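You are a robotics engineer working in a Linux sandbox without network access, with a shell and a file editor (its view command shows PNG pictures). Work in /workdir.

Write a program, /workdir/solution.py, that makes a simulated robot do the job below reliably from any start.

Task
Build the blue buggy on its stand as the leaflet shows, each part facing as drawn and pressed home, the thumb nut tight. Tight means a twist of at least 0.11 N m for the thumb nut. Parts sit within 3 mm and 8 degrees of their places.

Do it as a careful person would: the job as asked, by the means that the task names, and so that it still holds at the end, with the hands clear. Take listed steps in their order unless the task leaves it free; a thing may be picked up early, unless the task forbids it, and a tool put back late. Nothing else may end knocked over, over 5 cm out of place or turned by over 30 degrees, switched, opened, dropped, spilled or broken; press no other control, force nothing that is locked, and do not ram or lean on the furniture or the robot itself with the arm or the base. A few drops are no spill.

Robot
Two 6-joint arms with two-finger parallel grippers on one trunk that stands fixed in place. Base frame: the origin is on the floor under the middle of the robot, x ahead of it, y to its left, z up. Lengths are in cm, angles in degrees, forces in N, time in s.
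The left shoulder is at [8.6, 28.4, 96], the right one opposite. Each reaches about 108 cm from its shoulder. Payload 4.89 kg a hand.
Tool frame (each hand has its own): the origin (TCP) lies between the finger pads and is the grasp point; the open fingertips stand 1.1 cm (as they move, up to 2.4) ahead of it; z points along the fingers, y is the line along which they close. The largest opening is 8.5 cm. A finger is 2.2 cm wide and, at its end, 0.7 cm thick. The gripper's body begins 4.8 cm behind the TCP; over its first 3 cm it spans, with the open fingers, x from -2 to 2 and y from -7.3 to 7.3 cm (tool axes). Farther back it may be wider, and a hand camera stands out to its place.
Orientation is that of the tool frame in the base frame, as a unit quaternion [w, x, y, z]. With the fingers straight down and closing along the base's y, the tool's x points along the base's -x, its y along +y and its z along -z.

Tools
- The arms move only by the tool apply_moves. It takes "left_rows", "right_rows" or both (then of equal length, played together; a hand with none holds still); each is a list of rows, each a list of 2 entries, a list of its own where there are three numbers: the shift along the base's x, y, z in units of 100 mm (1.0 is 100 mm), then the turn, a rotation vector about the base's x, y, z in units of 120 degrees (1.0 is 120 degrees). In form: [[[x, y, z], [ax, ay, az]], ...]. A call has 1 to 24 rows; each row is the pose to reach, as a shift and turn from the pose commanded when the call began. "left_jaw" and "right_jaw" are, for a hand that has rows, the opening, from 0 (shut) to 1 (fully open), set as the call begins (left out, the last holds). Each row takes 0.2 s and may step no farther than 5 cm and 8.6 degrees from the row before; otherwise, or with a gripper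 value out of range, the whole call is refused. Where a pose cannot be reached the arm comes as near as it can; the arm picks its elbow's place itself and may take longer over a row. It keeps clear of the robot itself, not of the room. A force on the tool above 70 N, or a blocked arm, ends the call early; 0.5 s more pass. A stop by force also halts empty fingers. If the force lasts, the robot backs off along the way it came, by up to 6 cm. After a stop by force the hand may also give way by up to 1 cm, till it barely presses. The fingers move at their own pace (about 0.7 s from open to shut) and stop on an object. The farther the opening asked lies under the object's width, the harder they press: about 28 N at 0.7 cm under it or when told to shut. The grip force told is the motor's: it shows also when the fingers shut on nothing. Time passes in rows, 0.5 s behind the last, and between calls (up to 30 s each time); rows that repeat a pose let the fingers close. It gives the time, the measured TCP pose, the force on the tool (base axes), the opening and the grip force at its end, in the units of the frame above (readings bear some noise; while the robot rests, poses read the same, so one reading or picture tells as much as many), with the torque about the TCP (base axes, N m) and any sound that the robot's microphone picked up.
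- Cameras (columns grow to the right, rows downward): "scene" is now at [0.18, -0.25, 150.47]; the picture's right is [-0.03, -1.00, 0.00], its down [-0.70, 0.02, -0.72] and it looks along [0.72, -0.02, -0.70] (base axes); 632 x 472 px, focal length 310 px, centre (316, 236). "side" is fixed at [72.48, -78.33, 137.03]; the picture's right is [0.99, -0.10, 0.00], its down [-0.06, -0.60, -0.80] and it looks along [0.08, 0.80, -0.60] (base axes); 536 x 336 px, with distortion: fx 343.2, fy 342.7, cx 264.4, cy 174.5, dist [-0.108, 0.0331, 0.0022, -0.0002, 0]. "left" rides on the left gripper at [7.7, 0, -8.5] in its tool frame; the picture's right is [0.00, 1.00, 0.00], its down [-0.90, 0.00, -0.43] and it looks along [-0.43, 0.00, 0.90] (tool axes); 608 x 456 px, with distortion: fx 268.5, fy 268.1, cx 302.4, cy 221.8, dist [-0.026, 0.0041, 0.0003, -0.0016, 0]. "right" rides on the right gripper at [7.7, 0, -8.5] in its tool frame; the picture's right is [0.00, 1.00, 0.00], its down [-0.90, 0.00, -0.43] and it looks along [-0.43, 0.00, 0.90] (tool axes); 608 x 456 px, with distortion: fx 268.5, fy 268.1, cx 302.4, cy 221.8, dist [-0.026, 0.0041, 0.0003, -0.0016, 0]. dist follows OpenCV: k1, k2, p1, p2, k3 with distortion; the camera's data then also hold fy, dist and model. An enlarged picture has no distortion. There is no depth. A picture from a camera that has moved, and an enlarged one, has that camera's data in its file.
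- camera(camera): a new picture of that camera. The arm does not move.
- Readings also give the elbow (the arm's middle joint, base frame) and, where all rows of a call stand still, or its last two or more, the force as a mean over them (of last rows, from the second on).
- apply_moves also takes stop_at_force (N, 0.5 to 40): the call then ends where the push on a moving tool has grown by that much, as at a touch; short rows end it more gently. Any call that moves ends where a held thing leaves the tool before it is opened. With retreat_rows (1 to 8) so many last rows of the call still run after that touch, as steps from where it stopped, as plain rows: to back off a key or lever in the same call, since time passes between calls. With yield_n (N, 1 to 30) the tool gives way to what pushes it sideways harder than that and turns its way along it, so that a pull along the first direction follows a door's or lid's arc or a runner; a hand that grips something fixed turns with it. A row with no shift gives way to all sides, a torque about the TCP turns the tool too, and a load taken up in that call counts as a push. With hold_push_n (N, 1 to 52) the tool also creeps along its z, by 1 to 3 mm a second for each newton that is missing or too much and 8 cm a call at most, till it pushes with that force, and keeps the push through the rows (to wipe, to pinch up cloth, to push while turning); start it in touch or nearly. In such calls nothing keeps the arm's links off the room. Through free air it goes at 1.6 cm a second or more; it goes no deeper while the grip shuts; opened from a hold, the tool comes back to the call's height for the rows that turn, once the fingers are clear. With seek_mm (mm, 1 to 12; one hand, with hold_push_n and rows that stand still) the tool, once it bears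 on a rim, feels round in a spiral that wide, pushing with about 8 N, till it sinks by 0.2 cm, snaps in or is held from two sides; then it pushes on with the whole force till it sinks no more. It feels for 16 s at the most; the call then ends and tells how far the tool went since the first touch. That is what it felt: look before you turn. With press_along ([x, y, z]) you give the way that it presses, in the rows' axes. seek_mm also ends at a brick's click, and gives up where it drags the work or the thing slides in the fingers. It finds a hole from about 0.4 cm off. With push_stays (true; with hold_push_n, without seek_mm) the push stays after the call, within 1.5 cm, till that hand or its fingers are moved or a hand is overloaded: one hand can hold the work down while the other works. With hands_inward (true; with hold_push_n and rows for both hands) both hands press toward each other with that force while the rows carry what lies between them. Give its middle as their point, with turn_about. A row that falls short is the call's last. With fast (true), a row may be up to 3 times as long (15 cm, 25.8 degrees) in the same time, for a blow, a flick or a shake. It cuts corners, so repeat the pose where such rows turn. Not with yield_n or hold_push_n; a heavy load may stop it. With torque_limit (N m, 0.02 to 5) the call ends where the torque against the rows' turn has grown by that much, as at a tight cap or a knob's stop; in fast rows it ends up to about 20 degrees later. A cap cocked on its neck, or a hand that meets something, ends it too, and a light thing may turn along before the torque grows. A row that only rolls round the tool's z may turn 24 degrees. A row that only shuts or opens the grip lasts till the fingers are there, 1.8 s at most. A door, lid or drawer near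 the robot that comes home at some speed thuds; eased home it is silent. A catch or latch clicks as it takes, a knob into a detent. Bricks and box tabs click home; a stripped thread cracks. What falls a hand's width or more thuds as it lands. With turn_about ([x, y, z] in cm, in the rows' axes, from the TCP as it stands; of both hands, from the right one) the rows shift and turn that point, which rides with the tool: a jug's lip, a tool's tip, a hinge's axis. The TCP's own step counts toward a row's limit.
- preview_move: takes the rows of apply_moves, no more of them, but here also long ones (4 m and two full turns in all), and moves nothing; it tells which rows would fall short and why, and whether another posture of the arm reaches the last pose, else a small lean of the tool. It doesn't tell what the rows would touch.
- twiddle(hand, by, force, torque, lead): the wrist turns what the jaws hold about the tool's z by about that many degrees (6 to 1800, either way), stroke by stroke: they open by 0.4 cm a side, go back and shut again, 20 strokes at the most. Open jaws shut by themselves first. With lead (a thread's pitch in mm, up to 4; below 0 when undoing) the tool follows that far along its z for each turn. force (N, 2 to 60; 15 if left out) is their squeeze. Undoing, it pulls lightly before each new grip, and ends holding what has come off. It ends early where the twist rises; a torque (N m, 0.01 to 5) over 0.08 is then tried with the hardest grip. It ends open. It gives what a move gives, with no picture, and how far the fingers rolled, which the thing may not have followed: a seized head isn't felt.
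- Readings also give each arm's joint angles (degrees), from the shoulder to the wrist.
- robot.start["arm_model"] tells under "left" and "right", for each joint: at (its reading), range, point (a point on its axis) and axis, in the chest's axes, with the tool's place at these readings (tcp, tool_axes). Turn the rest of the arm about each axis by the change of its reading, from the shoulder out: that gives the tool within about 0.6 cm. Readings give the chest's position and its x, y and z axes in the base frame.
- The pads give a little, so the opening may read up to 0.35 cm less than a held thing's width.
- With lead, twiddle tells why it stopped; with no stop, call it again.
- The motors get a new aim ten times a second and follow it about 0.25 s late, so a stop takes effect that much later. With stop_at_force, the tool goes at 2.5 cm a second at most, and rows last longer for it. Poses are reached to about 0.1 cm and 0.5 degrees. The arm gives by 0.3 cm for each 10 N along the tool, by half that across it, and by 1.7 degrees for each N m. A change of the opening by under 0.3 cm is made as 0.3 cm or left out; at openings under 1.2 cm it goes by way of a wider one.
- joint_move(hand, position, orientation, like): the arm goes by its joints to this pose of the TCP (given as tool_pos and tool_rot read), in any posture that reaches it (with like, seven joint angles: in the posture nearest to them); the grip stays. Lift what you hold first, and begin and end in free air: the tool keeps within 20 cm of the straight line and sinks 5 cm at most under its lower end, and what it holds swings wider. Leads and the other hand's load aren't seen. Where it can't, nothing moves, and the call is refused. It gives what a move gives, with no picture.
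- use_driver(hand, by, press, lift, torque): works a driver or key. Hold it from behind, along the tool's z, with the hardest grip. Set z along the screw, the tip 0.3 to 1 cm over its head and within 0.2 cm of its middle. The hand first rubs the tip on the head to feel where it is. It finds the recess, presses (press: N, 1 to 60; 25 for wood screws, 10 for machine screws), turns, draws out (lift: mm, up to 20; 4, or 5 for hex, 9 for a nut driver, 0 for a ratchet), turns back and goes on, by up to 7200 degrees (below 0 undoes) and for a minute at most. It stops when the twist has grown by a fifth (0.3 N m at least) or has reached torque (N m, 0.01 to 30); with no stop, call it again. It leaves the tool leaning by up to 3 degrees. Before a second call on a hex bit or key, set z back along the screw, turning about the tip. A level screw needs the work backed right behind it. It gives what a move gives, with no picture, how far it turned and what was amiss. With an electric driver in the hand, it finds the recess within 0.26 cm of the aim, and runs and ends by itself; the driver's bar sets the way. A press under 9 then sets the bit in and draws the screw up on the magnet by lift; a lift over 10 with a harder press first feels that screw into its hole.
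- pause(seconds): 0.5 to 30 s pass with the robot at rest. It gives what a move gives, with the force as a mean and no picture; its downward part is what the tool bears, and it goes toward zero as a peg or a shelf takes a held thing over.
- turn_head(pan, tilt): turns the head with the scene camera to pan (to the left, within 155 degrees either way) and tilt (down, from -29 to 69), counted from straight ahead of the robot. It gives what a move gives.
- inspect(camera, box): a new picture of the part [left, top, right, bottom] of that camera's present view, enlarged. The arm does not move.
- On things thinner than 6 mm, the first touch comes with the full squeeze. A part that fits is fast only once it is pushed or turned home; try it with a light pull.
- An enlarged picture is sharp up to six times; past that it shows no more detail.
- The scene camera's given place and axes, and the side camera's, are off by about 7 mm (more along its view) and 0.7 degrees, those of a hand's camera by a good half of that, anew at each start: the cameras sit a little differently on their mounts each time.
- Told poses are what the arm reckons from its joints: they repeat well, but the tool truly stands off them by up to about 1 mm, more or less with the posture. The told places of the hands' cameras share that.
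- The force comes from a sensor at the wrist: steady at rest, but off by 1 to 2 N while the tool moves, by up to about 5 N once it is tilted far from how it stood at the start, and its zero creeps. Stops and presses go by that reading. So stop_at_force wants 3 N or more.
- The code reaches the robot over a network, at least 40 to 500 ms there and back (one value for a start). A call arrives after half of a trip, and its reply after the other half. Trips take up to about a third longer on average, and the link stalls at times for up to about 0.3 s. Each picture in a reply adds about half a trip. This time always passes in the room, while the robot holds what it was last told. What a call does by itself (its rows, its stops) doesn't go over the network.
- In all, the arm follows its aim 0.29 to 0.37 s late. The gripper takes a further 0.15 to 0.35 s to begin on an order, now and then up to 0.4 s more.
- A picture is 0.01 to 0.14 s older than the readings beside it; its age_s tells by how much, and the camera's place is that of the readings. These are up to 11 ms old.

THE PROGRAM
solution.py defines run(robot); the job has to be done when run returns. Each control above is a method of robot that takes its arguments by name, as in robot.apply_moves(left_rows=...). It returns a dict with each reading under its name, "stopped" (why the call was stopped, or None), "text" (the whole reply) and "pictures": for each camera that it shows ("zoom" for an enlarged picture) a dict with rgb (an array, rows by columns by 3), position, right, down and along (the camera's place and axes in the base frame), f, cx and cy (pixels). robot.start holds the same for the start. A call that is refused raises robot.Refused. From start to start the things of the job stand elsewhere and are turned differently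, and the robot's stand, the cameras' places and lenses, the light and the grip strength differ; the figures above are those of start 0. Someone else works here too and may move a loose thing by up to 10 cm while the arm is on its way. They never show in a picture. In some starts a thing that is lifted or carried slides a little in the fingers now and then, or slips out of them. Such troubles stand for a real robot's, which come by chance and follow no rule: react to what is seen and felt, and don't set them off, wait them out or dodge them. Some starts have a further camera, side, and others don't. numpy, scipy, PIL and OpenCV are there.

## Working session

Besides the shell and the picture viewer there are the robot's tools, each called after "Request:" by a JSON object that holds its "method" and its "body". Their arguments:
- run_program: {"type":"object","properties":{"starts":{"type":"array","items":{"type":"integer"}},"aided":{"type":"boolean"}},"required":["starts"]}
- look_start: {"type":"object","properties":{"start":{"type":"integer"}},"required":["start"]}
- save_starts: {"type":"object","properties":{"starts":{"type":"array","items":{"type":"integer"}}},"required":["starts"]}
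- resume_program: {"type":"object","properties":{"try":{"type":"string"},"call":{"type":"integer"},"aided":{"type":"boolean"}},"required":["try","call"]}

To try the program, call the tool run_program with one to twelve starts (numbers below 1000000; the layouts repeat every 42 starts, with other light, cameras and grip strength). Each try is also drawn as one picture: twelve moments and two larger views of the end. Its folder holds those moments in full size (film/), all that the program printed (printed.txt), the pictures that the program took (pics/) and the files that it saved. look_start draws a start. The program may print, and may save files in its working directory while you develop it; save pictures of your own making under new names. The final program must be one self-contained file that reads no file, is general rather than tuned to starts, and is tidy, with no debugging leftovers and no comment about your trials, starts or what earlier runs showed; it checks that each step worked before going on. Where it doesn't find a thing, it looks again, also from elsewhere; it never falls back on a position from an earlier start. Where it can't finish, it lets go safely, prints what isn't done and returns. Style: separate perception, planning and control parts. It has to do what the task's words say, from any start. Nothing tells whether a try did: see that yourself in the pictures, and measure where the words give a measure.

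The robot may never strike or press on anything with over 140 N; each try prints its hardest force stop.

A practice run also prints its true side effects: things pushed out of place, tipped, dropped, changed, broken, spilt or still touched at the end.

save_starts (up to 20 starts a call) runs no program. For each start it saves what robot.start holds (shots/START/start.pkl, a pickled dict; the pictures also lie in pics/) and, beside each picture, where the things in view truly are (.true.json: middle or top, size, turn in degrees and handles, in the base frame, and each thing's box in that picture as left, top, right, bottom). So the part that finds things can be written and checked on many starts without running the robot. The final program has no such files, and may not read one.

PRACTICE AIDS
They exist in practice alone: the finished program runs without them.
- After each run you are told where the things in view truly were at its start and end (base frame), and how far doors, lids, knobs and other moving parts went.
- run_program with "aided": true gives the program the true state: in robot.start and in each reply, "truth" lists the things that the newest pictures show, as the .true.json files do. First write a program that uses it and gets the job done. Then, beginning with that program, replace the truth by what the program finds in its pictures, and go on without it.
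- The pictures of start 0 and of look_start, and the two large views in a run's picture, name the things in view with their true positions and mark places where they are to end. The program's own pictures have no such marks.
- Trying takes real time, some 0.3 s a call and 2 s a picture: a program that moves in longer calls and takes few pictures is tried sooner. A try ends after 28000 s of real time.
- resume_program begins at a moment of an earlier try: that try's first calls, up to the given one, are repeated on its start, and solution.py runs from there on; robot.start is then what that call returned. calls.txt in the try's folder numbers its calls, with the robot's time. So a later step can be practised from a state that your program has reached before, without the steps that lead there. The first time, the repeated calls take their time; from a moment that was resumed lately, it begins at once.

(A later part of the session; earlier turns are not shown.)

```bash
cd /workdir; cat src/52_build.py
```

```text
class Carrier:
    """Takes parts up, watches how they sit in the fingers, and lays them down."""

    def __init__(self, world, arms, planner):
        self.world, self.arms, self.planner = world, arms, planner
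        self.taken_from = None

    def pick(self, part):
        """Gives the hand that holds the part.

        One that the hand's camera can't see from there is taken only if it has just been found.
        """
        pick = self.planner.pick(part)
        if pick is None:
            self.nudge(part)
            raise Cramped("the fingers can't get at it")
        hand, part.pose = self.arms.hands[pick.side], pick.twin
        tool = part.pose @ pick.hold.poses
        out = way_out(tool)
        self.planner.failures.append(tool)
        self.arms.travel(hand, shifted(tool, CLEARANCE * out), pick.opening)
        view = hand.look(part.middle, part.shape.radius + 1.5)
        fit = judge([view], part.shape, part.pose, 0.3, belief(part.pose, 0.1, 2),
                    self.world.things(part))
        if not (part.doubtful if fit.hidden else fit.edges > 0.45):
            raise Setback("it doesn't show where it was")
        if not fit.hidden:
            part.pose, tool = fit.pose, fit.pose @ pick.hold.poses
        hand.glide(shifted(tool, 2.4 * out))
        if hand.feel(tool) > 0.2:
            raise Setback('the fingers met something on their way down')
        hand.set_gap(0)
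        if not -0.45 < hand.gap - pick.hold.widths < 0.25:
            hand.set_gap(pick.opening)
            raise Setback('the fingers shut on something of another width')
        aside = self.planner.way_clear(part, tool, pick.hold.widths)
        hand.load, hand.grip, self.taken_from = part, inverse(pick.hold.poses), shifted(tool, aside)
        if aside.any():
            hand.glide(shifted(self.taken_from, 0.3 * Z))
        hand.glide(shifted(self.taken_from, CLEARANCE * out))
        if not fit.hidden:
            self.see_load(hand)
        self.planner.failures.pop()
        return hand

    def nudge(self, part):
        """Pushes a part to where the fingers can get at it, if there is a way to."""
        push = self.planner.nudge(part)
        if push is not None:
            hand, way = self.arms.hands[push.side], unit(push.stroke)
            self.planner.failures.append(push.tool)
            self.arms.travel(hand, shifted(push.tool, CLEARANCE * Z), 0)
            if hand.feel(push.tool) < 0.2:
                left = hand.feel(shifted(push.tool, push.stroke), 4, 0.25)
                part.pose = shifted(part.pose, (push.outcomes[0] - part.pose)[:3, 3] *
                                    max(1 - left / NUDGE, 0))
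                part.blocked_ways += (way,) * int(left > 0.5)
                hand.glide(shifted(hand.pose, -0.2 * way))
            self.lift_off(hand)

    def see_load(self, hand, view=None):
        """Measures how the part sits in the fingers; gives whether it has sunk in them."""
        part = hand.load
        part.pose = hand.pose @ hand.grip
        view = view or hand.look(part.middle, part.shape.radius + 1.5)
        fit = find_in_hand(view, part, hand.pose, hand.grip, self.world.things(part))
        if fit.edges < 0.5 or hand.gap < hand.EMPTY:
            raise Setback("it doesn't show in the fingers")
        before, part.pose = part.pose, fit.pose
        if not part.unread:
            read_mark([view], part, self.world)
        hand.grip = inverse(hand.pose) @ part.pose
        shift = part.middle - apply(before, part.shape.middle)
        turned = apart(before, part.kind.nearest_twin(part.pose, before))[1] > 6
        if turned or norm(np.cross(shift, way_out(hand.pose))) > 0.3:
            raise Setback('it has shifted in the fingers')
        return norm(shift) > 0.25

    def carry(self, hand, due=True):
        """Brings the held part before its next place; gives its pose there, and if that's its slot.

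        A part that isn't due yet goes to a rest on the table.
        """
        part = hand.load
        for _ in range(5):
            place = self.planner.place(hand.side, part, hand.grip, hand.gap, due)
            if place is None:
                break
            where, in_slot = place
            back = -self.world.way_in(part) * part.slot.hover if in_slot else 2 * Z
            self.planner.failures.append(where @ inverse(hand.grip))
            self.arms.travel(hand, shifted(self.planner.failures[-1], back))
            self.planner.failures.pop()
            if not self.see_load(hand):
                return place
        self.planner.failures.append(self.taken_from)
        raise Setback('it sits badly in the fingers')

    def lay_down(self, hand, where):
        tool = where @ inverse(hand.grip)
        hand.glide(shifted(tool, Z))
        hand.feel(tool, 3, 0.15)
        hand.load.regrasps += 1
        self.planner.failures.append(tool)
        self.release(hand)

    def release(self, hand):
        part, hand.load = hand.load, None
        part.pose = hand.pose @ hand.grip
        hand.set_gap(hand.gap + 2 * SWEEP + 0.2)
        self.lift_off(hand)

    def lift_off(self, hand):
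        hand.glide(shifted(hand.pose, CLEARANCE * way_out(hand.pose)))

    def put_back(self, hand):
        """Returns what a hand holds to where it was taken from; notes where a lost part fell."""
        part = hand.load
        hand.set_gap(0)
        if hand.gap < hand.EMPTY:
            hand.load, part.pose = None, hand.pose @ hand.grip
            drop = part.middle[2] - self.world.floor_under(part.middle) - 1
            part.pose = shifted(part.pose, -drop * Z)
            return
        self.arms.travel(hand, shifted(self.taken_from, CLEARANCE * way_out(self.taken_from)))
        hand.feel(self.taken_from, 3, 0.2)
        self.release(hand)


class Fitter:
    """Puts held parts into their slots, drives them home and checks them."""

    SEATING_FORCE, SNAP_FORCES = 10, (12, 16, 20, 25, 32)
    NUT_TORQUE = 0.17
    SUNK_BESIDE = -0.25  # A part that sinks so far past home with no snap is beside its socket.
    MET_EARLY = 0.25  # A touch so far before the socket's rim is with something else.

    def __init__(self, link, world, arms, planner, scout, carrier):
        self.link, self.world, self.arms = link, world, arms
        self.planner, self.scout, self.carrier = planner, scout, carrier
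        self.backing = None

    def insert(self, hand, where):
        """Feels the held part into its slot, drives it home and lets go of it."""
        part, slot = hand.load, hand.load.slot
        place, snaps = inverse(self.world.chassis.pose) @ where, self.link.snaps
        if slot.sideways:
            self._back_up(hand, part)
        allowance = np.zeros(3)
        for width in (2, 3, 4, 5):
            chassis, way = self._line_up(hand, place), self.world.way_in(part)
            home = shifted(chassis @ place @ inverse(hand.grip), allowance)
            if self._enter(hand, home, way, width) or self.link.snaps > snaps:
                if slot.pitch:
                    hand.load, part.pose = None, hand.pose @ hand.grip
                    return self._tighten(hand, part)
                self._drive(hand, part, home, snaps)
                if part.fast and slot.snaps or self._has_entered(hand, chassis):
                    return self.carrier.release(hand)
            astray = shifted(hand.pose, way * hand.short_of(home, way)) - home
            if hand.short_of(home, way) < self.SUNK_BESIDE:
                allowance -= np.clip(astray[:3, 3], -0.15, 0.15)
            hand.glide(shifted(hand.pose, -way * (slot.hover - hand.short_of(home, way))))
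        self.planner.failures.append(home)
        raise Setback("it doesn't go in")

    def _enter(self, hand, home, way, width):
        """Feels the held part into the mouth of its slot; gives whether it has gone in."""
        slot = hand.load.slot
        hand.glide(shifted(home, -way * (slot.depth + slot.lead_in + 0.3)))
        hand.feel(home, 4, 0.12)
        print(slot.name, 'left', hand.short_of(home, way))  #DEV
        if hand.short_of(home, way) > slot.depth + slot.lead_in + self.MET_EARLY:
            return False
        if hand.short_of(home, way) > min(slot.bite + 0.15, slot.mouth):
            hand.push(way, hand.short_of(home, way) + 0.2, 8)
            print(slot.name, 'left after push', hand.short_of(home, way))  #DEV
        if hand.short_of(home, way) > slot.mouth:
            hand.seek(way, width)
            print(slot.name, 'left after seek', hand.short_of(home, way))  #DEV
        aside = norm(np.cross((home - hand.pose)[:3, 3], way))
        return aside < 0.5 and \
            self.SUNK_BESIDE < hand.short_of(home, way) < max(slot.bite + 0.25, slot.mouth)

    def _line_up(self, hand, place):
        """Measures the held part and the chassis in one picture; gives the chassis' pose."""
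        part, world = hand.load, self.world
        for _ in range(3):
            view = hand.look(apply(world.chassis.pose @ place, part.shape.middle),
                             part.shape.radius + 3.5)
            self.carrier.see_load(hand, view)
            chassis = judge([view], CHASSIS, world.chassis.pose, 0.3,
                            belief(world.chassis.pose, 0.15, 0.3), world.things(world.chassis), 1200)
            if chassis.edges < 0.42 and chassis.seen > 40:
                world.chassis.doubtful = True
                raise Setback("the chassis isn't where it was")
            hover = shifted(chassis.pose @ place, -world.way_in(part) * part.slot.hover)
            if apart(part.pose, hover)[0] < 0.3 and apart(part.pose, hover)[1] < 3:
                break
            hand.glide(hover @ inverse(hand.grip))
        return chassis.pose

    def _has_entered(self, hand, chassis):
        part = hand.load
        view = hand.look(apply(hand.pose @ hand.grip, part.shape.middle), part.shape.radius + 2)
        fit = find_in_hand(view, part, hand.pose, hand.grip, self.world.things(part))
        if fit.confirmed:
            hand.grip = inverse(hand.pose) @ fit.pose
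        short, aside, _ = misfit(part, chassis, hand.pose @ hand.grip)
        return self.SUNK_BESIDE < short < part.slot.mouth + 0.05 and aside < 0.45

    def _drive(self, hand, part, home, snaps):
        """Presses a part home, harder and harder till a snap is heard, if it's one that snaps."""
        way = self.world.way_in(part)

        def press(force):
            pushes = [(hand, way, max(hand.short_of(home, way), 0))]
            self.arms.press(pushes + [(self.backing, -way, 0)] if self.backing else pushes, force)
            print(part.slot.name, 'force', force, self.link.snaps > snaps or not part.slot.snaps, 'left', hand.short_of(home, way))  #DEV
            return hand.short_of(home, way)

        for force in self.SNAP_FORCES if part.slot.snaps else [self.SEATING_FORCE]:
            short = press(force)
            part.fast = self.link.snaps > snaps or not part.slot.snaps
            if part.fast and short > 0.1:
                press(force)
            if part.fast or short < -0.7:
                return

    def _tighten(self, hand, part):
        """Screws on the nut that the fingers stand round."""
        for _ in range(6):
            part.fast = hand.screw(1800, part.slot.pitch, self.NUT_TORQUE)
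            if part.fast:
                break
        self.carrier.lift_off(hand)

    def _back_up(self, hand, part):
        """Sets the other hand's fingertips against the far end of the axle that takes a push."""
        way, hub = self.world.way_in(part), self.world.goal(part)[:3, 3]
        on_axle = [p for p in self.world.parts if p.fitted and p.kind in (MOTOR, WHEEL)]
        far = max(on_axle, key=lambda p: (p.pose[:3, 3] - hub) @ way)
        helper = self.arms.other(hand)
        plan = self.planner.touch(far, np.zeros(3), -way, [helper.side])
        if plan is None:
            raise Setback("the other hand can't back it up")
        self.arms.join(helper, shifted(plan[1], 1.5 * way), 0)
        self.backing = helper
        helper.feel(shifted(plan[1], -0.1 * way), 3, 0.1)

    def withdraw(self):
        """Takes a backing hand off the buggy."""
        if self.backing:
            helper, self.backing = self.backing, None
            helper.glide(shifted(helper.pose, 2 * SIDES[helper.side] * self.world.chassis.pose[:3, 1]))
            self.arms.park(helper)

    def check(self, part):
        """Looks whether a part is home; where it's nearly so, drives it on and looks again."""
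        for tries_left in (2, 1, 0):
            self.withdraw()
            short, aside, degrees = self.scout.inspect(part)
            if aside > 0.4 or short > part.slot.depth + 0.3 or degrees > 15:
                part.fast = False
                raise Setback("it isn't in its place")
            if short < 0.17 and degrees < 5 and part.fast or \
                    not tries_left and np.hypot(short, aside) < 0.25 and degrees < 7:
                part.fitted = True
                return
            if tries_left:
                (self._retighten if part.slot.pitch else self._press)(part)
        raise Setback("it doesn't go home")

    def _press(self, part):
        """Presses on a part with the shut fingertips."""
        way, snaps = self.world.way_in(part), self.link.snaps
        sides = [part.slot.side] if part.slot.sideways else list(SIDES)
        was_fast = part.fast
        for point in part.kind.press_points:
            plan = self.planner.touch(part, np.array(point), way, sides)
            if plan is not None:
                hand, tool = self.arms.hands[plan[0]], plan[1]
                self.arms.travel(hand, shifted(tool, -1.2 * way), 0)
                if part.slot.sideways:
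                    self._back_up(hand, part)
                hand.feel(shifted(tool, 0.3 * way), 4, 0.15)
                self._drive(hand, part, shifted(tool, part.slot.bite * way), snaps)
                hand.glide(shifted(tool, -1.2 * way))
        part.fast |= was_fast

    def _retighten(self, part):
        side, tool, opening = self.planner.regrip(part)
        hand = self.arms.hands[side]
        self.arms.travel(hand, shifted(tool, 2 * Z), opening)
        if hand.feel(tool) > 0.2:
            raise Setback('the fingers met something on their way down')
        self._tighten(hand, part)


class Builder:
    """Puts the parts on, one after the other."""

    MOST_STAGES, MOST_SETBACKS = 30, 10

    def __init__(self, robot):
        link, self.world = Link(robot), World()
        self.arms = Arms(link, self.world)
        self.planner = GraspPlanner(self.world, {s: h.arm for s, h in self.arms.hands.items()})
        self.scout = Scout(link, self.world, self.arms)
        self.carrier = Carrier(self.world, self.arms, self.planner)
        self.fitter = Fitter(link, self.world, self.arms, self.planner, self.scout, self.carrier)

    def install(self, part):
        setbacks = 0
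        for _ in range(self.MOST_STAGES):
            try:
                self.let_go()
                self._advance(part)
            except Setback as setback:
                print(f'{part.slot.name}: {setback}')
                setbacks += setback.weight
            if part.fitted:
                return
            if setbacks >= self.MOST_SETBACKS:
                break
            part.doubtful = True
        raise Setback(f"the {part.slot.name} couldn't be put on")

    def _advance(self, part):
        """Takes the part one stage on: to a rest on the table, or into its slot."""
        if self.world.chassis.doubtful:
            self.scout.locate_chassis()
        if part.doubtful or part.pose is None:
            self.scout.locate(part)
        short, aside, degrees = misfit(part, self.world.chassis.pose, part.pose)
        part.fast &= np.hypot(short, aside) < 1.5
        if not part.fast and (short > part.slot.depth - 0.1 or aside > 0.4 or degrees > 15):
            hand = self.carrier.pick(part)
            where, in_slot = self.carrier.carry(hand)
            if not in_slot:
                return self.carrier.lay_down(hand, where)
            self.fitter.insert(hand, where)
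        self.fitter.check(part)

    def make_room(self, wheel):
        """Moves away the loose parts that a wheel would keep the fingers from."""
        for part in self.world.parts:
            for _ in range(4 if part.slot.holder is None and not part.fitted else 0):
                try:
                    self.let_go()
                    if part.doubtful:
                        self.scout.locate(part)
                    if not self.planner.hemmed_in(part, wheel):
                        break
                    hand = self.carrier.pick(part)
                    self.carrier.lay_down(hand, self.carrier.carry(hand, due=False)[0])
                except Setback as setback:
                    print(f'{part.slot.name}: {setback}')
                part.doubtful = True

    def review(self, part):
        """Looks again whether a part sits as it should, and sees to it if it doesn't."""
        try:
            short, aside, degrees = self.scout.inspect(part)
            part.fitted = np.hypot(short, aside) < 0.27 and degrees < 7
        except Setback:
            part.fitted, part.doubtful = False, True
        if not part.fitted:
            self.install(part)

    def let_go(self):
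        """Takes the hands off the buggy, and has them lay down what they hold."""
        self.fitter.withdraw()
        for hand in self.arms.hands.values():
            if hand.load:
                self.carrier.put_back(hand)


def run(robot):
    builder = Builder(robot)
    try:
        builder.scout.survey()
        for part in builder.world.parts:
            if part.kind is WHEEL:
                builder.make_room(part)
            builder.install(part)
        for part in builder.world.parts[:-1]:
            if part.slot.snaps and part.kind is not CONTROLLER:
                builder.review(part)
    except Setback as setback:
        print(f'Stopped: {setback}.')
    for step in (builder.let_go, builder.arms.park_both):
        try:
            step()
        except Setback as setback:
            print(f'While clearing the hands: {setback}.')
    missing = [part.slot.name for part in builder.world.parts if not part.fitted]
    unsure = [part.slot.name for part in builder.world.parts if part.fitted and not part.fast]
    if missing:
        print(f"Not done: {', '.join(missing)}.")
    if unsure:
        print(f"In place, but not found to snap home or come tight: {', '.join(unsure)}.")
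    if not missing and not unsure:
        print('The buggy is built.')
```

```bash
cd /workdir; cat src/10_kit.py
```

```text
# ======================================================================================
# The kit: what its parts look like, how they can be held, and where they belong
# ======================================================================================
# Each part is drawn as it sits on the buggy: x to the rear, y to the robot's left, z up.

# Hue, chroma and log brightness against the bare table, and the spread of each.
PAINT_COLOURS = {
    'table': (0, 0.0, -0.08, 0.012, 0.012, 0.2),
    'card': (53, 0.153, -0.32, 0.017, 0.011, 0.3),
    'pink': (20, 0.135, -0.3, 0.025, 0.018, 0.45),
    'black': (0, 0.0, -1.2, 0.04, 0.03, 0.35),
    'white': (48, 0.02, 0.36, 0.02, 0.013, 0.18),
    'silver': (60, 0.03, -0.3, 0.3, 0.3, 3.0),
    'red': (30, 0.47, -0.6, 0.11, 0.025, 0.38),
    'orange': (49, 0.35, -0.45, 0.045, 0.018, 0.45),
    'yellow': (70, 0.34, -0.35, 0.05, 0.025, 0.45),
    'gold': (62, 0.27, -0.6, 0.09, 0.03, 0.4),
    'green': (166, 0.19, -0.65, 0.08, 0.028, 0.3),
    'teal': (-149, 0.2, -0.45, 0.06, 0.018, 0.33),
    'blue': (-114, 0.25, -0.4, 0.06, 0.025, 0.3),
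}
PAINTS = list(PAINT_COLOURS)
SIDES = {'right': -1, 'left': 1}
BOTH = (-1, 1)
STAND_HEIGHT = 4.7
CARD_THICKNESS = 0.6
ROOM_TO_WALL = 72


def pin_row(x, count, zs):
    return [box(about(x, 0.032), about(0.254 * (k - (count - 1) / 2), 0.032), zs, 'gold')
            for k in range(count)]


def pole_marks(x, y, arm, stroke, face):
    """A minus at y and a plus opposite it."""
    return [solid for s in BOTH for solid in (
        box(about(x, stroke), about(s * y, arm), decal(face), 'white'),
        box((x + s * stroke, x + s * arm), about(-y, stroke), decal(face), 'white'))]


def chassis_solids():
    plate = [(x, s * y, z) for x, y in ((-10, 3.8), (-9.3, 5), (10, 5)) for s in BOTH
             for z in (0, -0.3)]
    solids = [Solid(np.array(plate, float), 'blue')]
    for s in BOTH:
        solids += walls((-0.585, 6.385), (s * 2.525, s * 4.978), (0, 0.68), 0.23, 'black')
        solids += walls(about(-8.5, 0.565), about(s * 3.8, 0.565), (0, 1), 0.24, 'black')
        for centre in ((-4.6, s * 2.45), (-2.8, s * 2.45)):
            solids += [disc(2, centre, 0.3, (0, 0.8), 'white', 16),
                       lathe(2, centre, [(0.145, 0.8), (0.145, 1.13), (0.07, 1.3)], 'white', 16)]
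    return solids + walls(about(8.3, 1.223), about(0, 3.078), (0, 1.18), 0.23, 'black') + [
        box(about(8.3, 1.11), (-3.1, -2.88), (0, 1.21), 'red'),
        box(about(-8.5, 0.155), about(0, 0.54), (0, 0.85), 'black'),
        box(about(0.5, 0.155), about(0, 0.795), (0.3, 1.14), 'black'),
        box(about(0.5, 0.45), about(0, 0.99), (0, 0.3), 'black'),
        box(about(3.9, 0.49), about(0, 0.49), (0, 2.88), 'black'),
        lathe(2, (3.9, 0), [(0.25, 2.88), (0.25, 3.84), (0.15, 4)], 'silver', 16),
        box((-4.19, -3.21), (3.17, 4.64), decal(0), 'white'),
        *[box(about(8.3, 0.35), about(y, 0.2), decal(0), 'gold') for y in (-0.8, 0, 0.8)],
        *pole_marks(8.3, 3.8, 0.37, 0.1, 0)]


def stand_solids():
    solids = [box((-9.5, 10.9), about(0, 6.2), (-STAND_HEIGHT, -4), 'black'),
              box((-9.2, -7.4), about(0, 1.5), (-4, -0.3), 'card'),
              box((10.06, 10.7), about(0, 3), (-4, 0.3), 'card')]
    for x, s in itertools.product((-4.3, 9.1), BOTH):
        solids += [box(about(x, 0.8), (s * 3, s * 5.8), (-4, -0.3), 'card'),
                   box(about(x, 0.8), (s * 5.07, s * 5.8), (-0.3, 0.3), 'card')]
    return solids


def card_solids(side):
    def block(x, y, half_x, half_y, top):
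        return box(about(x, half_x), about(y, half_y), (CARD_THICKNESS, top), 'pink')

    solids = [box((-11.5, 11.5), (-10, 10), (0, CARD_THICKNESS), 'card'),
              block(-8.2, -side * 6.8, 0.69, 0.69, 1.7),
              *walls((3.35, 10.45), (side * 3.98, side * 6.52), (CARD_THICKNESS, 1.05), 0.25, 'pink'),
              *walls((4.6, 9.4), (-side * 2.98, -side * 6.02), (CARD_THICKNESS, 1.15), 0.35, 'pink')]
    if side < 0:
        return solids + [block(-0.8, -5.2, 2.15, 2.28, 1.7), block(-8.2, -6.4, 0.5, 1.1, 1.7)]
    return solids + [block(-0.8, 5, 1.6, 2.27, 1.7), block(-1.3, -4.5, 0.4, 1.9, 2.2),
                     block(-0.6, -4.5, 0.3, 0.88, 1.7), block(-8.2, 0.5, 1.48, 0.48, 1.38),
                     block(-8.2, 6.5, 1.48, 0.48, 1.38)]


def motor_solids():
    """The right motor, about its shaft; turned over, it is the left one."""
    return [box((-2.61, 1.09), about(0, 0.95), about(0, 1.1), 'yellow', 0.14),
            box((-4.81, -2.61), about(0, 0.745), about(0, 1.015), 'silver', 0.5),
            box((-5.03, -2.61), about(0, 0.82), about(0, 0.29), 'white', 0.05),
            box((-5.31, -4.82), about(0, 0.753), about(0, 1.005), 'black', 0.2),
            lathe(1, (0, 0), [(0.268, -0.95), (0.268, -2.12), (0.158, -2.257)], 'white', 16)]


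def clamp_solids():
    return [solid for s in BOTH for solid in (
        box(about(0, 1), (s * 0.545, s * 4.7), about(0, 0.395), 'white'),
        box((s * 0.545, s), about(0, 0.545), about(0, 0.395), 'white'))]


def nut_solids():
    return [disc(2, (0, 0), 1.18, (-0.5, 0.5), 'red', 24), disc(2, (0, 0), 0.69, (-1, -0.5), 'red'),
            disc(2, (0, 0), 0.27, decal(0.5), 'black', 16),
            disc(2, (0, 0), 0.27, decal(-1, -1), 'black', 16)]


def wheel_solids():
    """The right wheel, with its spokes toward -y."""
    lip = [(2.08, 0.66), (2.793, 0.66), (2.793, 0.78), (2.58, 1.08), (2.08, 1.08)]
    lip = lathe(1, (0, 0), lip, 'black', 32).corners.reshape(5, 32, 3)
    return [lathe(1, (0, 0), [(2.58, -1.08), (2.795, -0.78), (2.795, 0.68)], 'black', 32),
            disc(1, (0, 0), 2.125, decal(-1.08, -1), 'yellow', 32),
            disc(1, (0, 0), 1.85, decal(-1.085, -1), 'yellow', 32),
            disc(1, (0, 0), 2.13, (0.58, 0.945), 'yellow', 32),
            disc(1, (0, 0), 0.595, (0.945, 1.095), 'yellow', 16),
            disc(1, (0, 0), 0.27, decal(1.095), 'gold', 12),
            *[Solid(lip[:, [k - 1, k]].reshape(-1, 3), 'black') for k in range(32)]]


def controller_solids():
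    return [box(about(0, 2.105), about(0, 2.805), (-0.16, 0), 'green'),
            box(about(-1.905, 0.14), about(0, 1.58), (0, 0.9), 'black'),
            box(about(1.905, 0.14), about(0, 2.08), (0, 0.9), 'black'),
            box(about(0, 0.485), (1.63, 3), (0, 0.67), 'silver'),
            box(about(0, 0.31), (-1.68, 0.875), (0, 0.58), 'black'),
            disc(2, (1.06, 1), 0.22, (0, 0.54), 'black', 12),
            *[disc(2, centre, 0.16, decal(0), 'black', 12)
              for centre in grid((-0.9, 0.9), (-2.45, 2.45))]]


def shield_solids():
    solids = [box(about(0, 2.1), about(0, 2.6), (-0.16, 0), 'red'),
              box(about(0, 1.095), (-0.42, 1.62), (0, 1.085), 'black'),
              box(about(0, 1.25), (-2.37, -1.73), (0, 0.69), 'blue'),
              box(about(0, 1.25), (-2.37, -1.84), (0.69, 0.98), 'blue'),
              *[disc(2, (x, -1.07), 0.22, (0, 0.705), 'black', 12) for x in BOTH]]
    for x, pins in ((-1.905, 12), (1.905, 16)):
        solids += [box(about(x, 0.125), about(0, 0.127 * pins), (-0.41, -0.16), 'black'),
                   box(about(x, 0.032), about(0, 0.127 * pins - 0.095), (-1.01, -0.41), 'gold')]
    return solids


def battery_solids():
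    return [box(about(0, 0.952), about(0, 2.785), about(0, 1.39), 'orange', 0.2),
            box(about(0, 0.96), (-2.81, -2.5), (0.13, 1.41), 'red', 0.12),
            *[box(decal(s * 0.952, s), about(0, 2.205), about(0, 0.805), 'white') for s in BOTH],
            *[box(about(0, 0.35), about(y, 0.2), decal(-1.39, -1), 'gold') for y in (-0.8, 0, 0.8)],
            *pole_marks(0, 2, 0.29, 0.085, 1.39)]


def receiver_solids():
    return [box(about(0, 0.69), about(0, 1.29), about(0, 0.745), 'black', 0.08),
            box(about(0, 0.12), about(0, 0.765), (-1, -0.745), 'black'),
            box(about(0, 0.555), about(0, 1.1), decal(0.745), 'white'),
            *pin_row(0, 6, (-1.6, -1))]


def sensor_solids():
    solids = [box(about(0, 0.08), about(0, 2.25), about(0, 1.045), 'teal'),
              box((0.08, 0.275), about(0, 1.7), about(0, 0.695), 'black'),
              box(about(0, 0.125), about(0, 0.505), (-1.3, -1.045), 'black'),
              *pin_row(0, 4, (-1.9, -1.3))]
    for centre in ((-1.3, 0), (1.3, 0)):
        solids += [disc(0, centre, 0.795, (-1.19, -0.08), 'silver'),
                   disc(0, centre, 0.645, decal(-1.19, -1), 'black')]
    return solids


def lamp_solids():
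    return [lathe(0, (0, 0), [(0.795, -0.7), (0.8, 0.3), (0.6, 0.9)], 'white'),
            lathe(0, (0, 0), [(0.67, -0.7), (0.5, -0.83)], 'yellow'),
            box(about(0.095, 0.545), about(0, 0.54), (-1.25, -0.76), 'white', 0.03),
            box(about(0.095, 0.293), about(0, 0.293), (-2.05, -1.25), 'white')]


@dataclass
class Pinch:
    """Two faces for the pads, across one axis of a block; holds are tried at every step round it.

    The block may be turned in the part's frame.
    """
    axis: int
    spans: tuple
    cost: float = 0.0
    step: float = 7.5
    block: np.ndarray = field(default_factory=lambda: np.eye(3))


@dataclass
class Mark:
    """What alone tells a part from its half turn about z: an orange patch, or spokes, on one face."""
    spots: np.ndarray
    facing: np.ndarray
    spoked: bool = False


@dataclass(eq=False)
class Kind:
    """A sort of part.

    It is told from afar by its key paint. It lies still with one of its rests turned upward.
    It may turn about its axle, or by one of its turns, and look and fit the same.
    A finger presses it home at its press points.
    """
    shape: Shape
    key_paint: str
    pinches: list
    rests: list
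    press_points: list
    axle: np.ndarray = None
    turns: tuple = (np.eye(3),)
    mark: Mark = None

    def twins(self, where, step=20):
        """The poses that are as good as this one; about an axle, the first has its x level."""
        if self.axle is None:
            return where @ pose(rot=np.array(self.turns))
        level = np.cross(self.axle, where[2, :3])
        first = swing(self.axle, X, level if norm(level) > 0.1 else where[1, :3])
        return where @ pose(rot=turn(self.axle, first + np.arange(0, 360, step)))

    def nearest_twin(self, where, goal):
        """The twin of a pose that is least turned from the goal."""
        return max(self.twins(where, 1), key=lambda twin: np.sum(twin[:3, :3] * goal[:3, :3]))


MOTOR = Kind(
    Shape(motor_solids()), 'yellow',
    [Pinch(1, ((-2.5, -0.6), about(0, 0.95), about(0, 0.95))),
     Pinch(2, ((-2.5, -0.3), about(0, 0.8), about(0, 1.1)), 1),
     Pinch(0, ((-5.31, 1.09), about(0, 0.55), about(0, 0.8)), 3)],
    [Z, -Z, -Y], [(-1.7, 0, 0)])
CLAMP = Kind(
    Shape(clamp_solids()), 'white',
    [Pinch(0, (about(0, 1), about(0, 1.1), about(0, 0.35))),
     Pinch(2, (about(0, 0.95), (1, 3.2), about(0, 0.395)), 3)],
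    [Z], [(0, -2.6, 0), (0, 2.6, 0)], turns=(np.eye(3), turn(X, 180), turn(Y, 180), turn(Z, 180)))
NUT = Kind(
    Shape(nut_solids()), 'red',
    [Pinch(0, (about(0, 1.19), (0, 0), about(0, 0.45)), step=3)],
    [Z, -Z, Y, unit((0, 1, 1))], [], axle=Z)
WHEEL = Kind(
    Shape(wheel_solids(), 0.13), 'yellow',
    [Pinch(0, (about(0, 2.8), about(0, 0.75), (0, 0))),
     Pinch(1, (about(0, 1), about(0, 1.08), (1.2, 2.4)), 4)],
    [-Y, Y, Z], [(0, 0, 0)], axle=Y,
    mark=Mark(turn(Y, np.arange(0, 360, 5)) @ (1.25, -1.1, 0), -Y, spoked=True))
CONTROLLER = Kind(
    Shape(controller_solids()), 'green',
    [Pinch(0, (about(0, 2.105), about(0, 1.1), (-0.16, 0))),
     Pinch(0, (about(0, 2.045), about(0, 1.1), (0.15, 0.9)), 2),
     Pinch(1, (about(0, 0.48), (-2.805, 3), (-0.16, 0.1)), 3)],
    [Z], [(0, -0.9, 0), (0, 2.2, 0)])
SHIELD = Kind(
    Shape(shield_solids()), 'red',
    [Pinch(0, (about(0, 2.1), about(0, 1.1), (-0.16, 0)), 1),
     Pinch(1, (about(0, 1.1), about(0, 2.6), (-0.16, 0)), 1),
     Pinch(0, (about(0, 1.095), (-0.4, 1.6), (0.15, 1.05)), 1),
     Pinch(1, (about(0, 1), (-2.37, 1.62), (0.15, 0.95)))],
    [Z], [(0, 0.3, 0)])
BATTERY = Kind(
    Shape(battery_solids()), 'orange',
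    [Pinch(0, (about(0, 0.952), about(0, 1.1), about(0, 1.2))),
     Pinch(1, (about(0, 0.75), about(0, 2.8), about(0, 1.2)), 0.5),
     Pinch(2, (about(0, 0.75), about(0, 1.1), about(0, 1.39)))],
    [Z, X, -X, -Z], [(0, 0, 0)])
RECEIVER = Kind(
    Shape(receiver_solids(), 0.08), 'black',
    [Pinch(0, (about(0, 0.69), about(0, 1.2), about(0, 0.67))),
     Pinch(1, (about(0, 0.6), about(0, 1.29), about(0, 0.67))),
     Pinch(2, ((0, 0), about(0, 0.63), (-1.6, 0.745)), 4)],
    [X, -X, Y, -Y, -Z], [(0, 0, 0)], mark=Mark(grid((-0.25, 0, 0.25), (0.6, 0.72, 0.84), [0.75]), Z))
SENSOR = Kind(
    Shape(sensor_solids(), 0.08), 'teal',
    [Pinch(1, (about(0, 0.08), about(0, 2.25), about(0, 1))),
     Pinch(0, ((-1.19, 0.275), about(0, 1), about(0, 0.6)), 0.5),
     Pinch(2, ((0, 0), about(0, 0.38), (-1.9, 1.045)), 6)],
    [X, -X], [(0, 0, 0)])
LAMP = Kind(
    Shape(lamp_solids(), 0.08), 'white',
    [Pinch(0, ((-0.83, 0.9), about(0, 0.25), about(0, 0.25))),
     Pinch(1, ((-0.65, 0.3), about(0, 0.8), (0, 0)), 1),
     *(Pinch(2, ((-0.2, 0.3), (0, 0), (-2.065, 0.8)), 3, block=turn(X, 11 * s)) for s in BOTH),
     Pinch(2, ((-0.39, -0.37), about(0, 0.2), (-2.05, 1)), 4, block=turn(Y, -21.7))],
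    [turn(X, 11) @ Y, turn(X, -11) @ -Y, -X, turn(Y, -21.7) @ X, Y, -Y], [(0.1, 0, 0)])

CHASSIS = Shape(chassis_solids(), 0.12)
STAND = Shape(stand_solids(), 0.4)
CARDS = {side: Shape(card_solids(sign), 0.3) for side, sign in SIDES.items()}


@dataclass(eq=False)
class Slot:
    """A place on the chassis, and the part for it.

    The part goes in along the way: loosely for the lead-in, then closely for the depth. Over the
    last of that, the bite, it has to be pressed till it snaps, or screwed on with a pitch (mm).
    It comes with the card on one side, in a holder at a known pose on it, or loose.
    """
    name: str
    kind: Kind
    place: np.ndarray
    depth: float
    bite: float
    side: str
    holder: np.ndarray = None
    way: np.ndarray = field(default_factory=lambda: -Z)
    pitch: float = 0.0
    lead_in: float = 0.0

    @property
    def sideways(self):
        return self.way[2] == 0

    @property
    def snaps(self):
        return self.bite > 0 and not self.pitch

    @property
    def hover(self):
        """How far from home the part is held to be lined up."""
        return self.depth + self.lead_in + 1.1

    @property
    def mouth(self):
        """How far from home the part is at most once it has entered."""
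        return self.depth - 0.17


OVER = turn(X, 180)
SLOTS = [
    Slot('right motor', MOTOR, pose((5.01, -3.75, 1.1)), 0.68, 0, 'right', pose((9, -5.25, 1.7))),
    Slot('left motor', MOTOR, pose((5.01, 3.75, 1.1), OVER), 0.68, 0, 'left',
         pose((9, 5.25, 1.7), OVER)),
    Slot('motor clamp', CLAMP, pose((3.9, 0, 2.6)), 0.68, 0, 'left', pose((-8.2, 3.5, 1.8)),
         lead_in=1.12),
    Slot('thumb nut', NUT, pose((3.9, 0, 4)), 1.0, 0.38, 'right', pitch=0.8),
    Slot('right wheel', WHEEL, pose((5.01, -6.24, 1.1)), 0.65, 0.15, 'right',
         pose((7, 4.5, 3.4)), Y, lead_in=0.3),
    Slot('left wheel', WHEEL, pose((5.01, 6.24, 1.1), OVER), 0.65, 0.15, 'left',
         pose((7, -4.5, 3.4), OVER), -Y, lead_in=0.3),
    Slot('controller', CONTROLLER, pose((-3.7, 0, 0.96)), 0.5, 0.15, 'left', pose((-0.8, 5, 1.86))),
    Slot('driver shield', SHIELD, pose((-3.7, 0, 2.25)), 0.6, 0.42, 'right'),
    Slot('battery pack', BATTERY, pose((8.3, 0, 1.4)), 1.2, 0.22, 'right'),
    Slot('receiver', RECEIVER, pose((0.5, 0, 2.14)), 0.6, 0.3, 'right'),
    Slot('distance sensor', SENSOR, pose((-8.5, 0, 2.15)), 0.6, 0.22, 'left'),
    Slot('right lamp', LAMP, pose((-8.595, -3.8, 2.25)), 0.8, 0.35, 'right'),
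    Slot('left lamp', LAMP, pose((-8.595, 3.8, 2.25)), 0.8, 0.35, 'left'),
]


# The gripper, in the tool frame.
FULL_OPENING = 8.5
PAD_HALF_WIDTH, PAD_LENGTH = 1.1, 3.75
WRIST_RADIUS, ARM_RADIUS = 6.0, 11.0
DOWN = np.diag([-1.0, 1.0, -1.0])
TOWARD_CAMERA = unit((7.7, 0, -10))


def fingertip(gap):
    """How far the fingertips stand ahead of the tool's centre at this opening."""
    return np.sqrt(5.75 ** 2 - (gap / 2 - 0.55) ** 2) - 3.3


def finger_solids(gap, sweep=0.0):
    """The pads and their backings, with the room that they sweep in opening a little."""
    tip, inner, outer = fingertip(gap), gap / 2, gap / 2 + sweep
    outline = [(0.8, tip), (1.02, tip - 0.08), (1.1, tip - 0.3), (1.1, tip - PAD_LENGTH)]
    return [solid for s in BOTH for solid in (
        Solid(np.array([(t * x, s * y, z) for x, z in outline for t in BOTH
                        for y in (inner, outer + 0.75)]), 'black'),
        box(about(0, 0.8), (s * (inner + 0.7), s * (outer + 1.35)), (tip - PAD_LENGTH, tip - 0.5),
            'black'))]


def hand_solids(gap):
    """The linkage, the body with its fittings, and the camera."""
    tip, half = fingertip(gap), gap / 2
    linkage = [(1.35, half + 0.05, tip - 3.75), (1.35, half + 1.4, tip - 3.5),
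               (1.2, half + 3.1, tip - 4.3), (1.2, 6.3 + 0.25 * half, -7.2 - 0.5 * half),
               (1.95, half * 0.7 + 1.6, tip - 6), (1.95, 4, -10), (1.95, 0.6, -7)]
    return [Solid(np.array([(t * x, s * y, z) for x, y, z in linkage for t in BOTH]), 'black')
            for s in BOTH] + [
        box(about(0, 1.95), about(0, 4.2), (-10.5, -4.8), 'black'),
        disc(2, (0, 0), 4, (-21, -10.2), 'black', 12),
        box((-5.4, -3), about(0, 1.6), (-12.3, -8.8), 'black'),
        box((-4.7, -3), about(0, 0.7), (-18.5, -17.1), 'black'),
        box((3.5, 9.7), about(0, 1.55), (-12.4, -8.7), 'black')]


@lru_cache(64)
def gripper_shape(gap):
    """What a hand's own camera sees of it."""
    return Shape(finger_solids(gap) + hand_solids(gap)[:3], 1.0)
```

```bash
cd /workdir; cat src/40_control.py; ls runs | tail -40 | tr '\n' ' '; grep -c "force 32 False" runs/02[0-3]_*/printed.txt | grep -v ":0"
```

```text
# ======================================================================================
# Control
# ======================================================================================

class Setback(Exception):
    """A step didn't go as planned; its weight counts toward giving a part up."""
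    weight = 1


class Lost(Setback):
    """A search found nothing."""
    weight = 3


class Cramped(Setback):
    """The fingers have no room round a part."""
    weight = 0.5


class Link:
    """The robot's controls, its newest readings, and how many snaps it has heard."""

    def __init__(self, robot):
        self.robot, self.readings, self.snaps = robot, dict(robot.start), 0

    def call(self, control, **arguments):
        try:
            reply = getattr(self.robot, control)(**arguments)
        except self.robot.Refused as refusal:
            raise Setback(f'{control} was refused: {refusal}') from refusal
        self.readings.update(reply)
        self.snaps += any(sound in str(reply.get('heard')) for sound in ('snap', 'click'))
        return reply

    def enlarge(self, name, box):
        return self.call('inspect', camera=name, box=box)['pictures']['zoom']


class Head:
    """The scene camera."""

    def __init__(self, link):
        self.link, self.camera = link, Camera(link.readings['pictures']['scene'])
        self.told = None

    def face(self, pan, tilt):
        """Turns the head and takes in all that it sees."""
        self.link.call('turn_head', pan=pan, tilt=tilt)
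        view = View(self.link.call('camera', camera='scene')['pictures']['scene'], self.camera)
        self.told = view.told
        return view

    def look(self, point, half):
        box = self.camera.box_around(self.told, point, half)
        return View(self.link.enlarge('scene', box), self.camera)


class Hand:
    """One arm with its gripper and camera.

    Its pose is where the tool is measured to be; its aim is where it was last told to be.
    """

    GIVE, EMPTY = 0.045, 0.5

    def __init__(self, link, side):
        start = link.readings
        chest = pose(start['chest position'], squared(start['chest axes']))
        self.link, self.side = link, side
        self.arm = Kinematics(start['arm_model'][side], chest)
        self.camera = Camera(start['pictures'][side])
        self.pose = self.aim = self._told_pose()
        self.mount = inverse(self.pose) @ told_pose(start['pictures'][side])
        self.parking = pose((52, 47 * SIDES[side], 106), DOWN)
        self.load = self.grip = None

    def _told_pose(self):
        w, *vector = self.link.readings[f'{self.side}_tool_rot']
        return pose(self.link.readings[f'{self.side}_tool_pos'],
                    Rotation.from_quat([*vector, w]).as_matrix())

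    @property
    def gap(self):
        return float(np.clip(self.link.readings[f'{self.side}_finger_gap'], 0, FULL_OPENING))

    @property
    def force(self):
        return np.array(self.link.readings[f'{self.side}_ft_force'])

    def short_of(self, goal, way):
        return (goal - self.pose)[:3, 3] @ way

    def rows(self, poses):
        twists = [twist_between(self.aim, p) for p in poses]
        return {f'{self.side}_rows': [[list(t[:3] / 10), list(np.degrees(t[3:]) / 120)]
                                      for t in twists]}

    def arrive(self, path, stopped):
        """Takes in the readings after a move; a stop leaves the aim at the tool, or beside it."""
        self.pose = self._told_pose()
        if not stopped:
            self.aim = path[-1]
        elif "row's line" in stopped:
            way = unit((path[-1] - path[0])[:3, 3])
            self.aim = shifted(path[-1], -way * self.short_of(path[-1], way))
        else:
            self.aim = self.pose

    def _play(self, poses, gap=None, **options):
        if gap is not None:
            options[f'{self.side}_jaw'] = float(min(gap / FULL_OPENING, 1))
        reply = self.link.call('apply_moves', **self.rows(poses), **options)
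        self.arrive([self.aim, *poses], reply['stopped'])
        if gap is None:
            self.check_load()
        return reply

    def check_load(self):
        if self.load and self.gap < self.EMPTY:
            raise Setback('it has slipped out of the fingers')

    def follow(self, path, gap=None, **options):
        """Moves through free air."""
        while path:
            near = list(itertools.takewhile(lambda p: apart(self.aim, p)[1] < 90, path[:24]))
            reply = self._play(near, gap, **options)
            distance, degrees = apart(self.pose, near[-1])
            miss = twist_between(self.aim, self.pose)
            self.aim = twisted(self.aim, miss * (0.8 if distance > 0.2 or degrees > 1 else 0.3))
            if reply['stopped'] or distance > 0.8 or degrees > 4:
                raise Setback(f'the {self.side} arm fell short ({reply["stopped"]})')
            path, gap = path[len(near):], None

    def glide(self, goal):
        self.follow(straight_path(self.aim, goal, 0.8))

    def feel(self, goal, force=5, step=0.4):
        """Moves slowly, till it meets something; gives the distance that is left."""
        path = straight_path(self.aim, goal, step)
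        while path:
            if self._play(path[:24], stop_at_force=force)['stopped']:
                break
            path = path[24:]
        return apart(self.pose, goal)[0]

    def push(self, way, distance, force):
        """Moves straight on from where the tool stands, till it's held up by the force."""
        self.feel(shifted(pose(self.pose[:3, 3], self.aim[:3, :3]), distance * way), force, 0.12)

    def set_gap(self, gap):
        self._play([self.aim], gap)

    def seek(self, way, width):
        """Feels round for an opening, in a spiral some mm wide, with a light push."""
        before = self.force
        reply = self._play([self.aim] * 2, hold_push_n=8, press_along=list(way), seek_mm=width)
        if not reply['stopped']:
            self.aim = shifted(self.pose, self.GIVE * (before - self.force))

    def screw(self, degrees, pitch, torque):
        """Turns what the fingers stand round; gives whether the twist rose to the torque."""
        reply = self.link.call('twiddle', hand=self.side, by=degrees, force=20, torque=torque,
                               lead=pitch)
        self.pose = self.aim = self._told_pose()
        return 'torque asked' in str(reply['stopped'])

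    def look(self, point, half):
        box = self.camera.box_around(self.pose @ self.mount, point, half)
        view = View(self.link.enlarge(self.side, box), self.camera)
        self.pose = view.told @ inverse(self.mount)
        view.blockers.append((gripper_shape(round(self.gap, 1)), self.pose))
        return view

    def outline(self, gap):
        """Points on the hand, at its present opening and at another, and on its load."""
        points = [all_gripper_points(self.gap), all_gripper_points(self.gap if gap is None else gap)]
        if self.load:
            points.append(apply(self.grip, self.load.shape.skin_points[:300]))
        return np.concatenate(points)


class Arms:
    """Moves the two hands about, one at a time, with the other one parked."""

    def __init__(self, link, world):
        self.link, self.world = link, world
        self.hands = {side: Hand(link, side) for side in SIDES}

    def park(self, hand):
        if apart(hand.pose, hand.parking)[0] < 1:
            return
        if self.world.edge is None:
            hand.follow(thinned(hand.arm, next(crossings(hand.arm, hand.aim, hand.parking))))
        else:
            self.join(hand, hand.parking, None if hand.load else FULL_OPENING)

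    def park_both(self):
        for hand in self.hands.values():
            self.park(hand)

    def press(self, pushes, force):
        """Drives hands on, each along a way and by some play, till the force is reached; eases off."""
        paths = {}
        for hand, way, play in pushes:
            start = pose(hand.pose[:3, 3], hand.aim[:3, :3])
            reach = play + 0.3 + 1.3 * hand.GIVE * force
            paths[hand] = [shifted(start, way * gone) for gone in np.linspace(0, reach, 24)]
        if not self._play_together(paths, stop_at_force=force):
            self._play_together({hand: [hand.pose] for hand in paths})
        for hand in paths:
            hand.check_load()

    def _play_together(self, paths, **options):
        for hand, path in paths.items():
            options.update(hand.rows(path))
        stopped = self.link.call('apply_moves', **options)['stopped']
        for hand, path in paths.items():
            hand.arrive(path, stopped)
        return stopped

    def other(self, hand):
        return next(other for other in self.hands.values() if other is not hand)

    def travel(self, hand, goal, gap=None):
        self.park(self.other(hand))
        self.join(hand, goal, gap)

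    def join(self, hand, goal, gap=None):
        """Moves a hand on its own side of the buggy, leaving the other one where it is."""
        legs = plan_route(hand.arm, Relief(self.world, hand.load), hand.aim, goal, hand.outline(gap))
        if legs is None:
            raise Setback(f'the {hand.side} arm has no way to go')
        lift, crossing, descent = legs
        hand.follow(lift)
        hand.follow(crossing, gap)
        if gap is not None and abs(hand.gap - gap) > 0.35:
            hand.set_gap(gap)
        hand.follow(descent, stop_at_force=10)
020_start23 020_start24 020_start25 020_start9 021_start16 021_start20 021_start22 021_start26 021_start27 021_start42 021_start43 021_start45 021_start49 021_start50 021_start53 021_start61 022_start20 022_start27 022_start44 022_start46 022_start47 022_start48 022_start52 022_start61 022_start66 022_start91 022_start92 022_start95 023_start103 023_start108 023_start133 023_start134 023_start137 023_start57 023_start62 023_start64 023_start68 023_start69 023_start88 023_start90 
```

```bash
cd /workdir; ls runs/023_start57 | head -8; grep -c "force 32 False" runs/0*/log.txt 2>/dev/null | grep -v ":0"; for r in runs/02[0-3]_*; do echo -n "$(basename $r): "; grep -h "^receiver " $r/printed.txt | sed -e 's/receiver //' | awk '{ if ($1=="left") {printf "%s %.2f | ", $(NF-1), $NF} else if ($1=="force") {printf "%s%s %.2f | ", $2, substr($3,1,1), $5} }'; echo; done 2>/dev/null | head -60
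```

```text
calls.txt
film
film.png
log.txt
looks.pkl
pics
printed.txt
solution.py
runs/017_start2/log.txt:1
runs/017_start3/log.txt:4
runs/017_start5/log.txt:2
runs/017_start8/log.txt:1
runs/018_start0/log.txt:1
runs/018_start1/log.txt:1
runs/018_start11/log.txt:8
runs/018_start2/log.txt:4
runs/018_start3/log.txt:1
runs/018_start5/log.txt:21
runs/018_start7/log.txt:2
runs/019_start4/log.txt:1
runs/020_start24/log.txt:1
runs/021_start27/log.txt:2
runs/021_start53/log.txt:1
runs/022_start92/log.txt:2
runs/023_start57/log.txt:1
runs/023_start90/log.txt:1
020_start15: 
020_start16: 
020_start17: 
020_start18: 
020_start19: 
020_start20: 
020_start21: 
020_start22: 
020_start23: 
020_start24: 
020_start25: 
020_start9: 
021_start16: 
021_start20: 
021_start22: 
021_start26: 
021_start27: 
021_start42: 
021_start43: 
021_start45: 
021_start49: 
021_start50: 
021_start53: 
021_start61: 
022_start20: 
022_start27: 
022_start44: 
022_start46: 
022_start47: 
022_start48: 
022_start52: 
022_start61: 
022_start66: 
022_start91: 
022_start92: 
022_start95: 
023_start103: 
023_start108: 
023_start133: 
023_start134: 
023_start137: 
023_start57: 
023_start62: 
023_start64: 
023_start68: 
023_start69: 
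023_start88: 
023_start90: 
```

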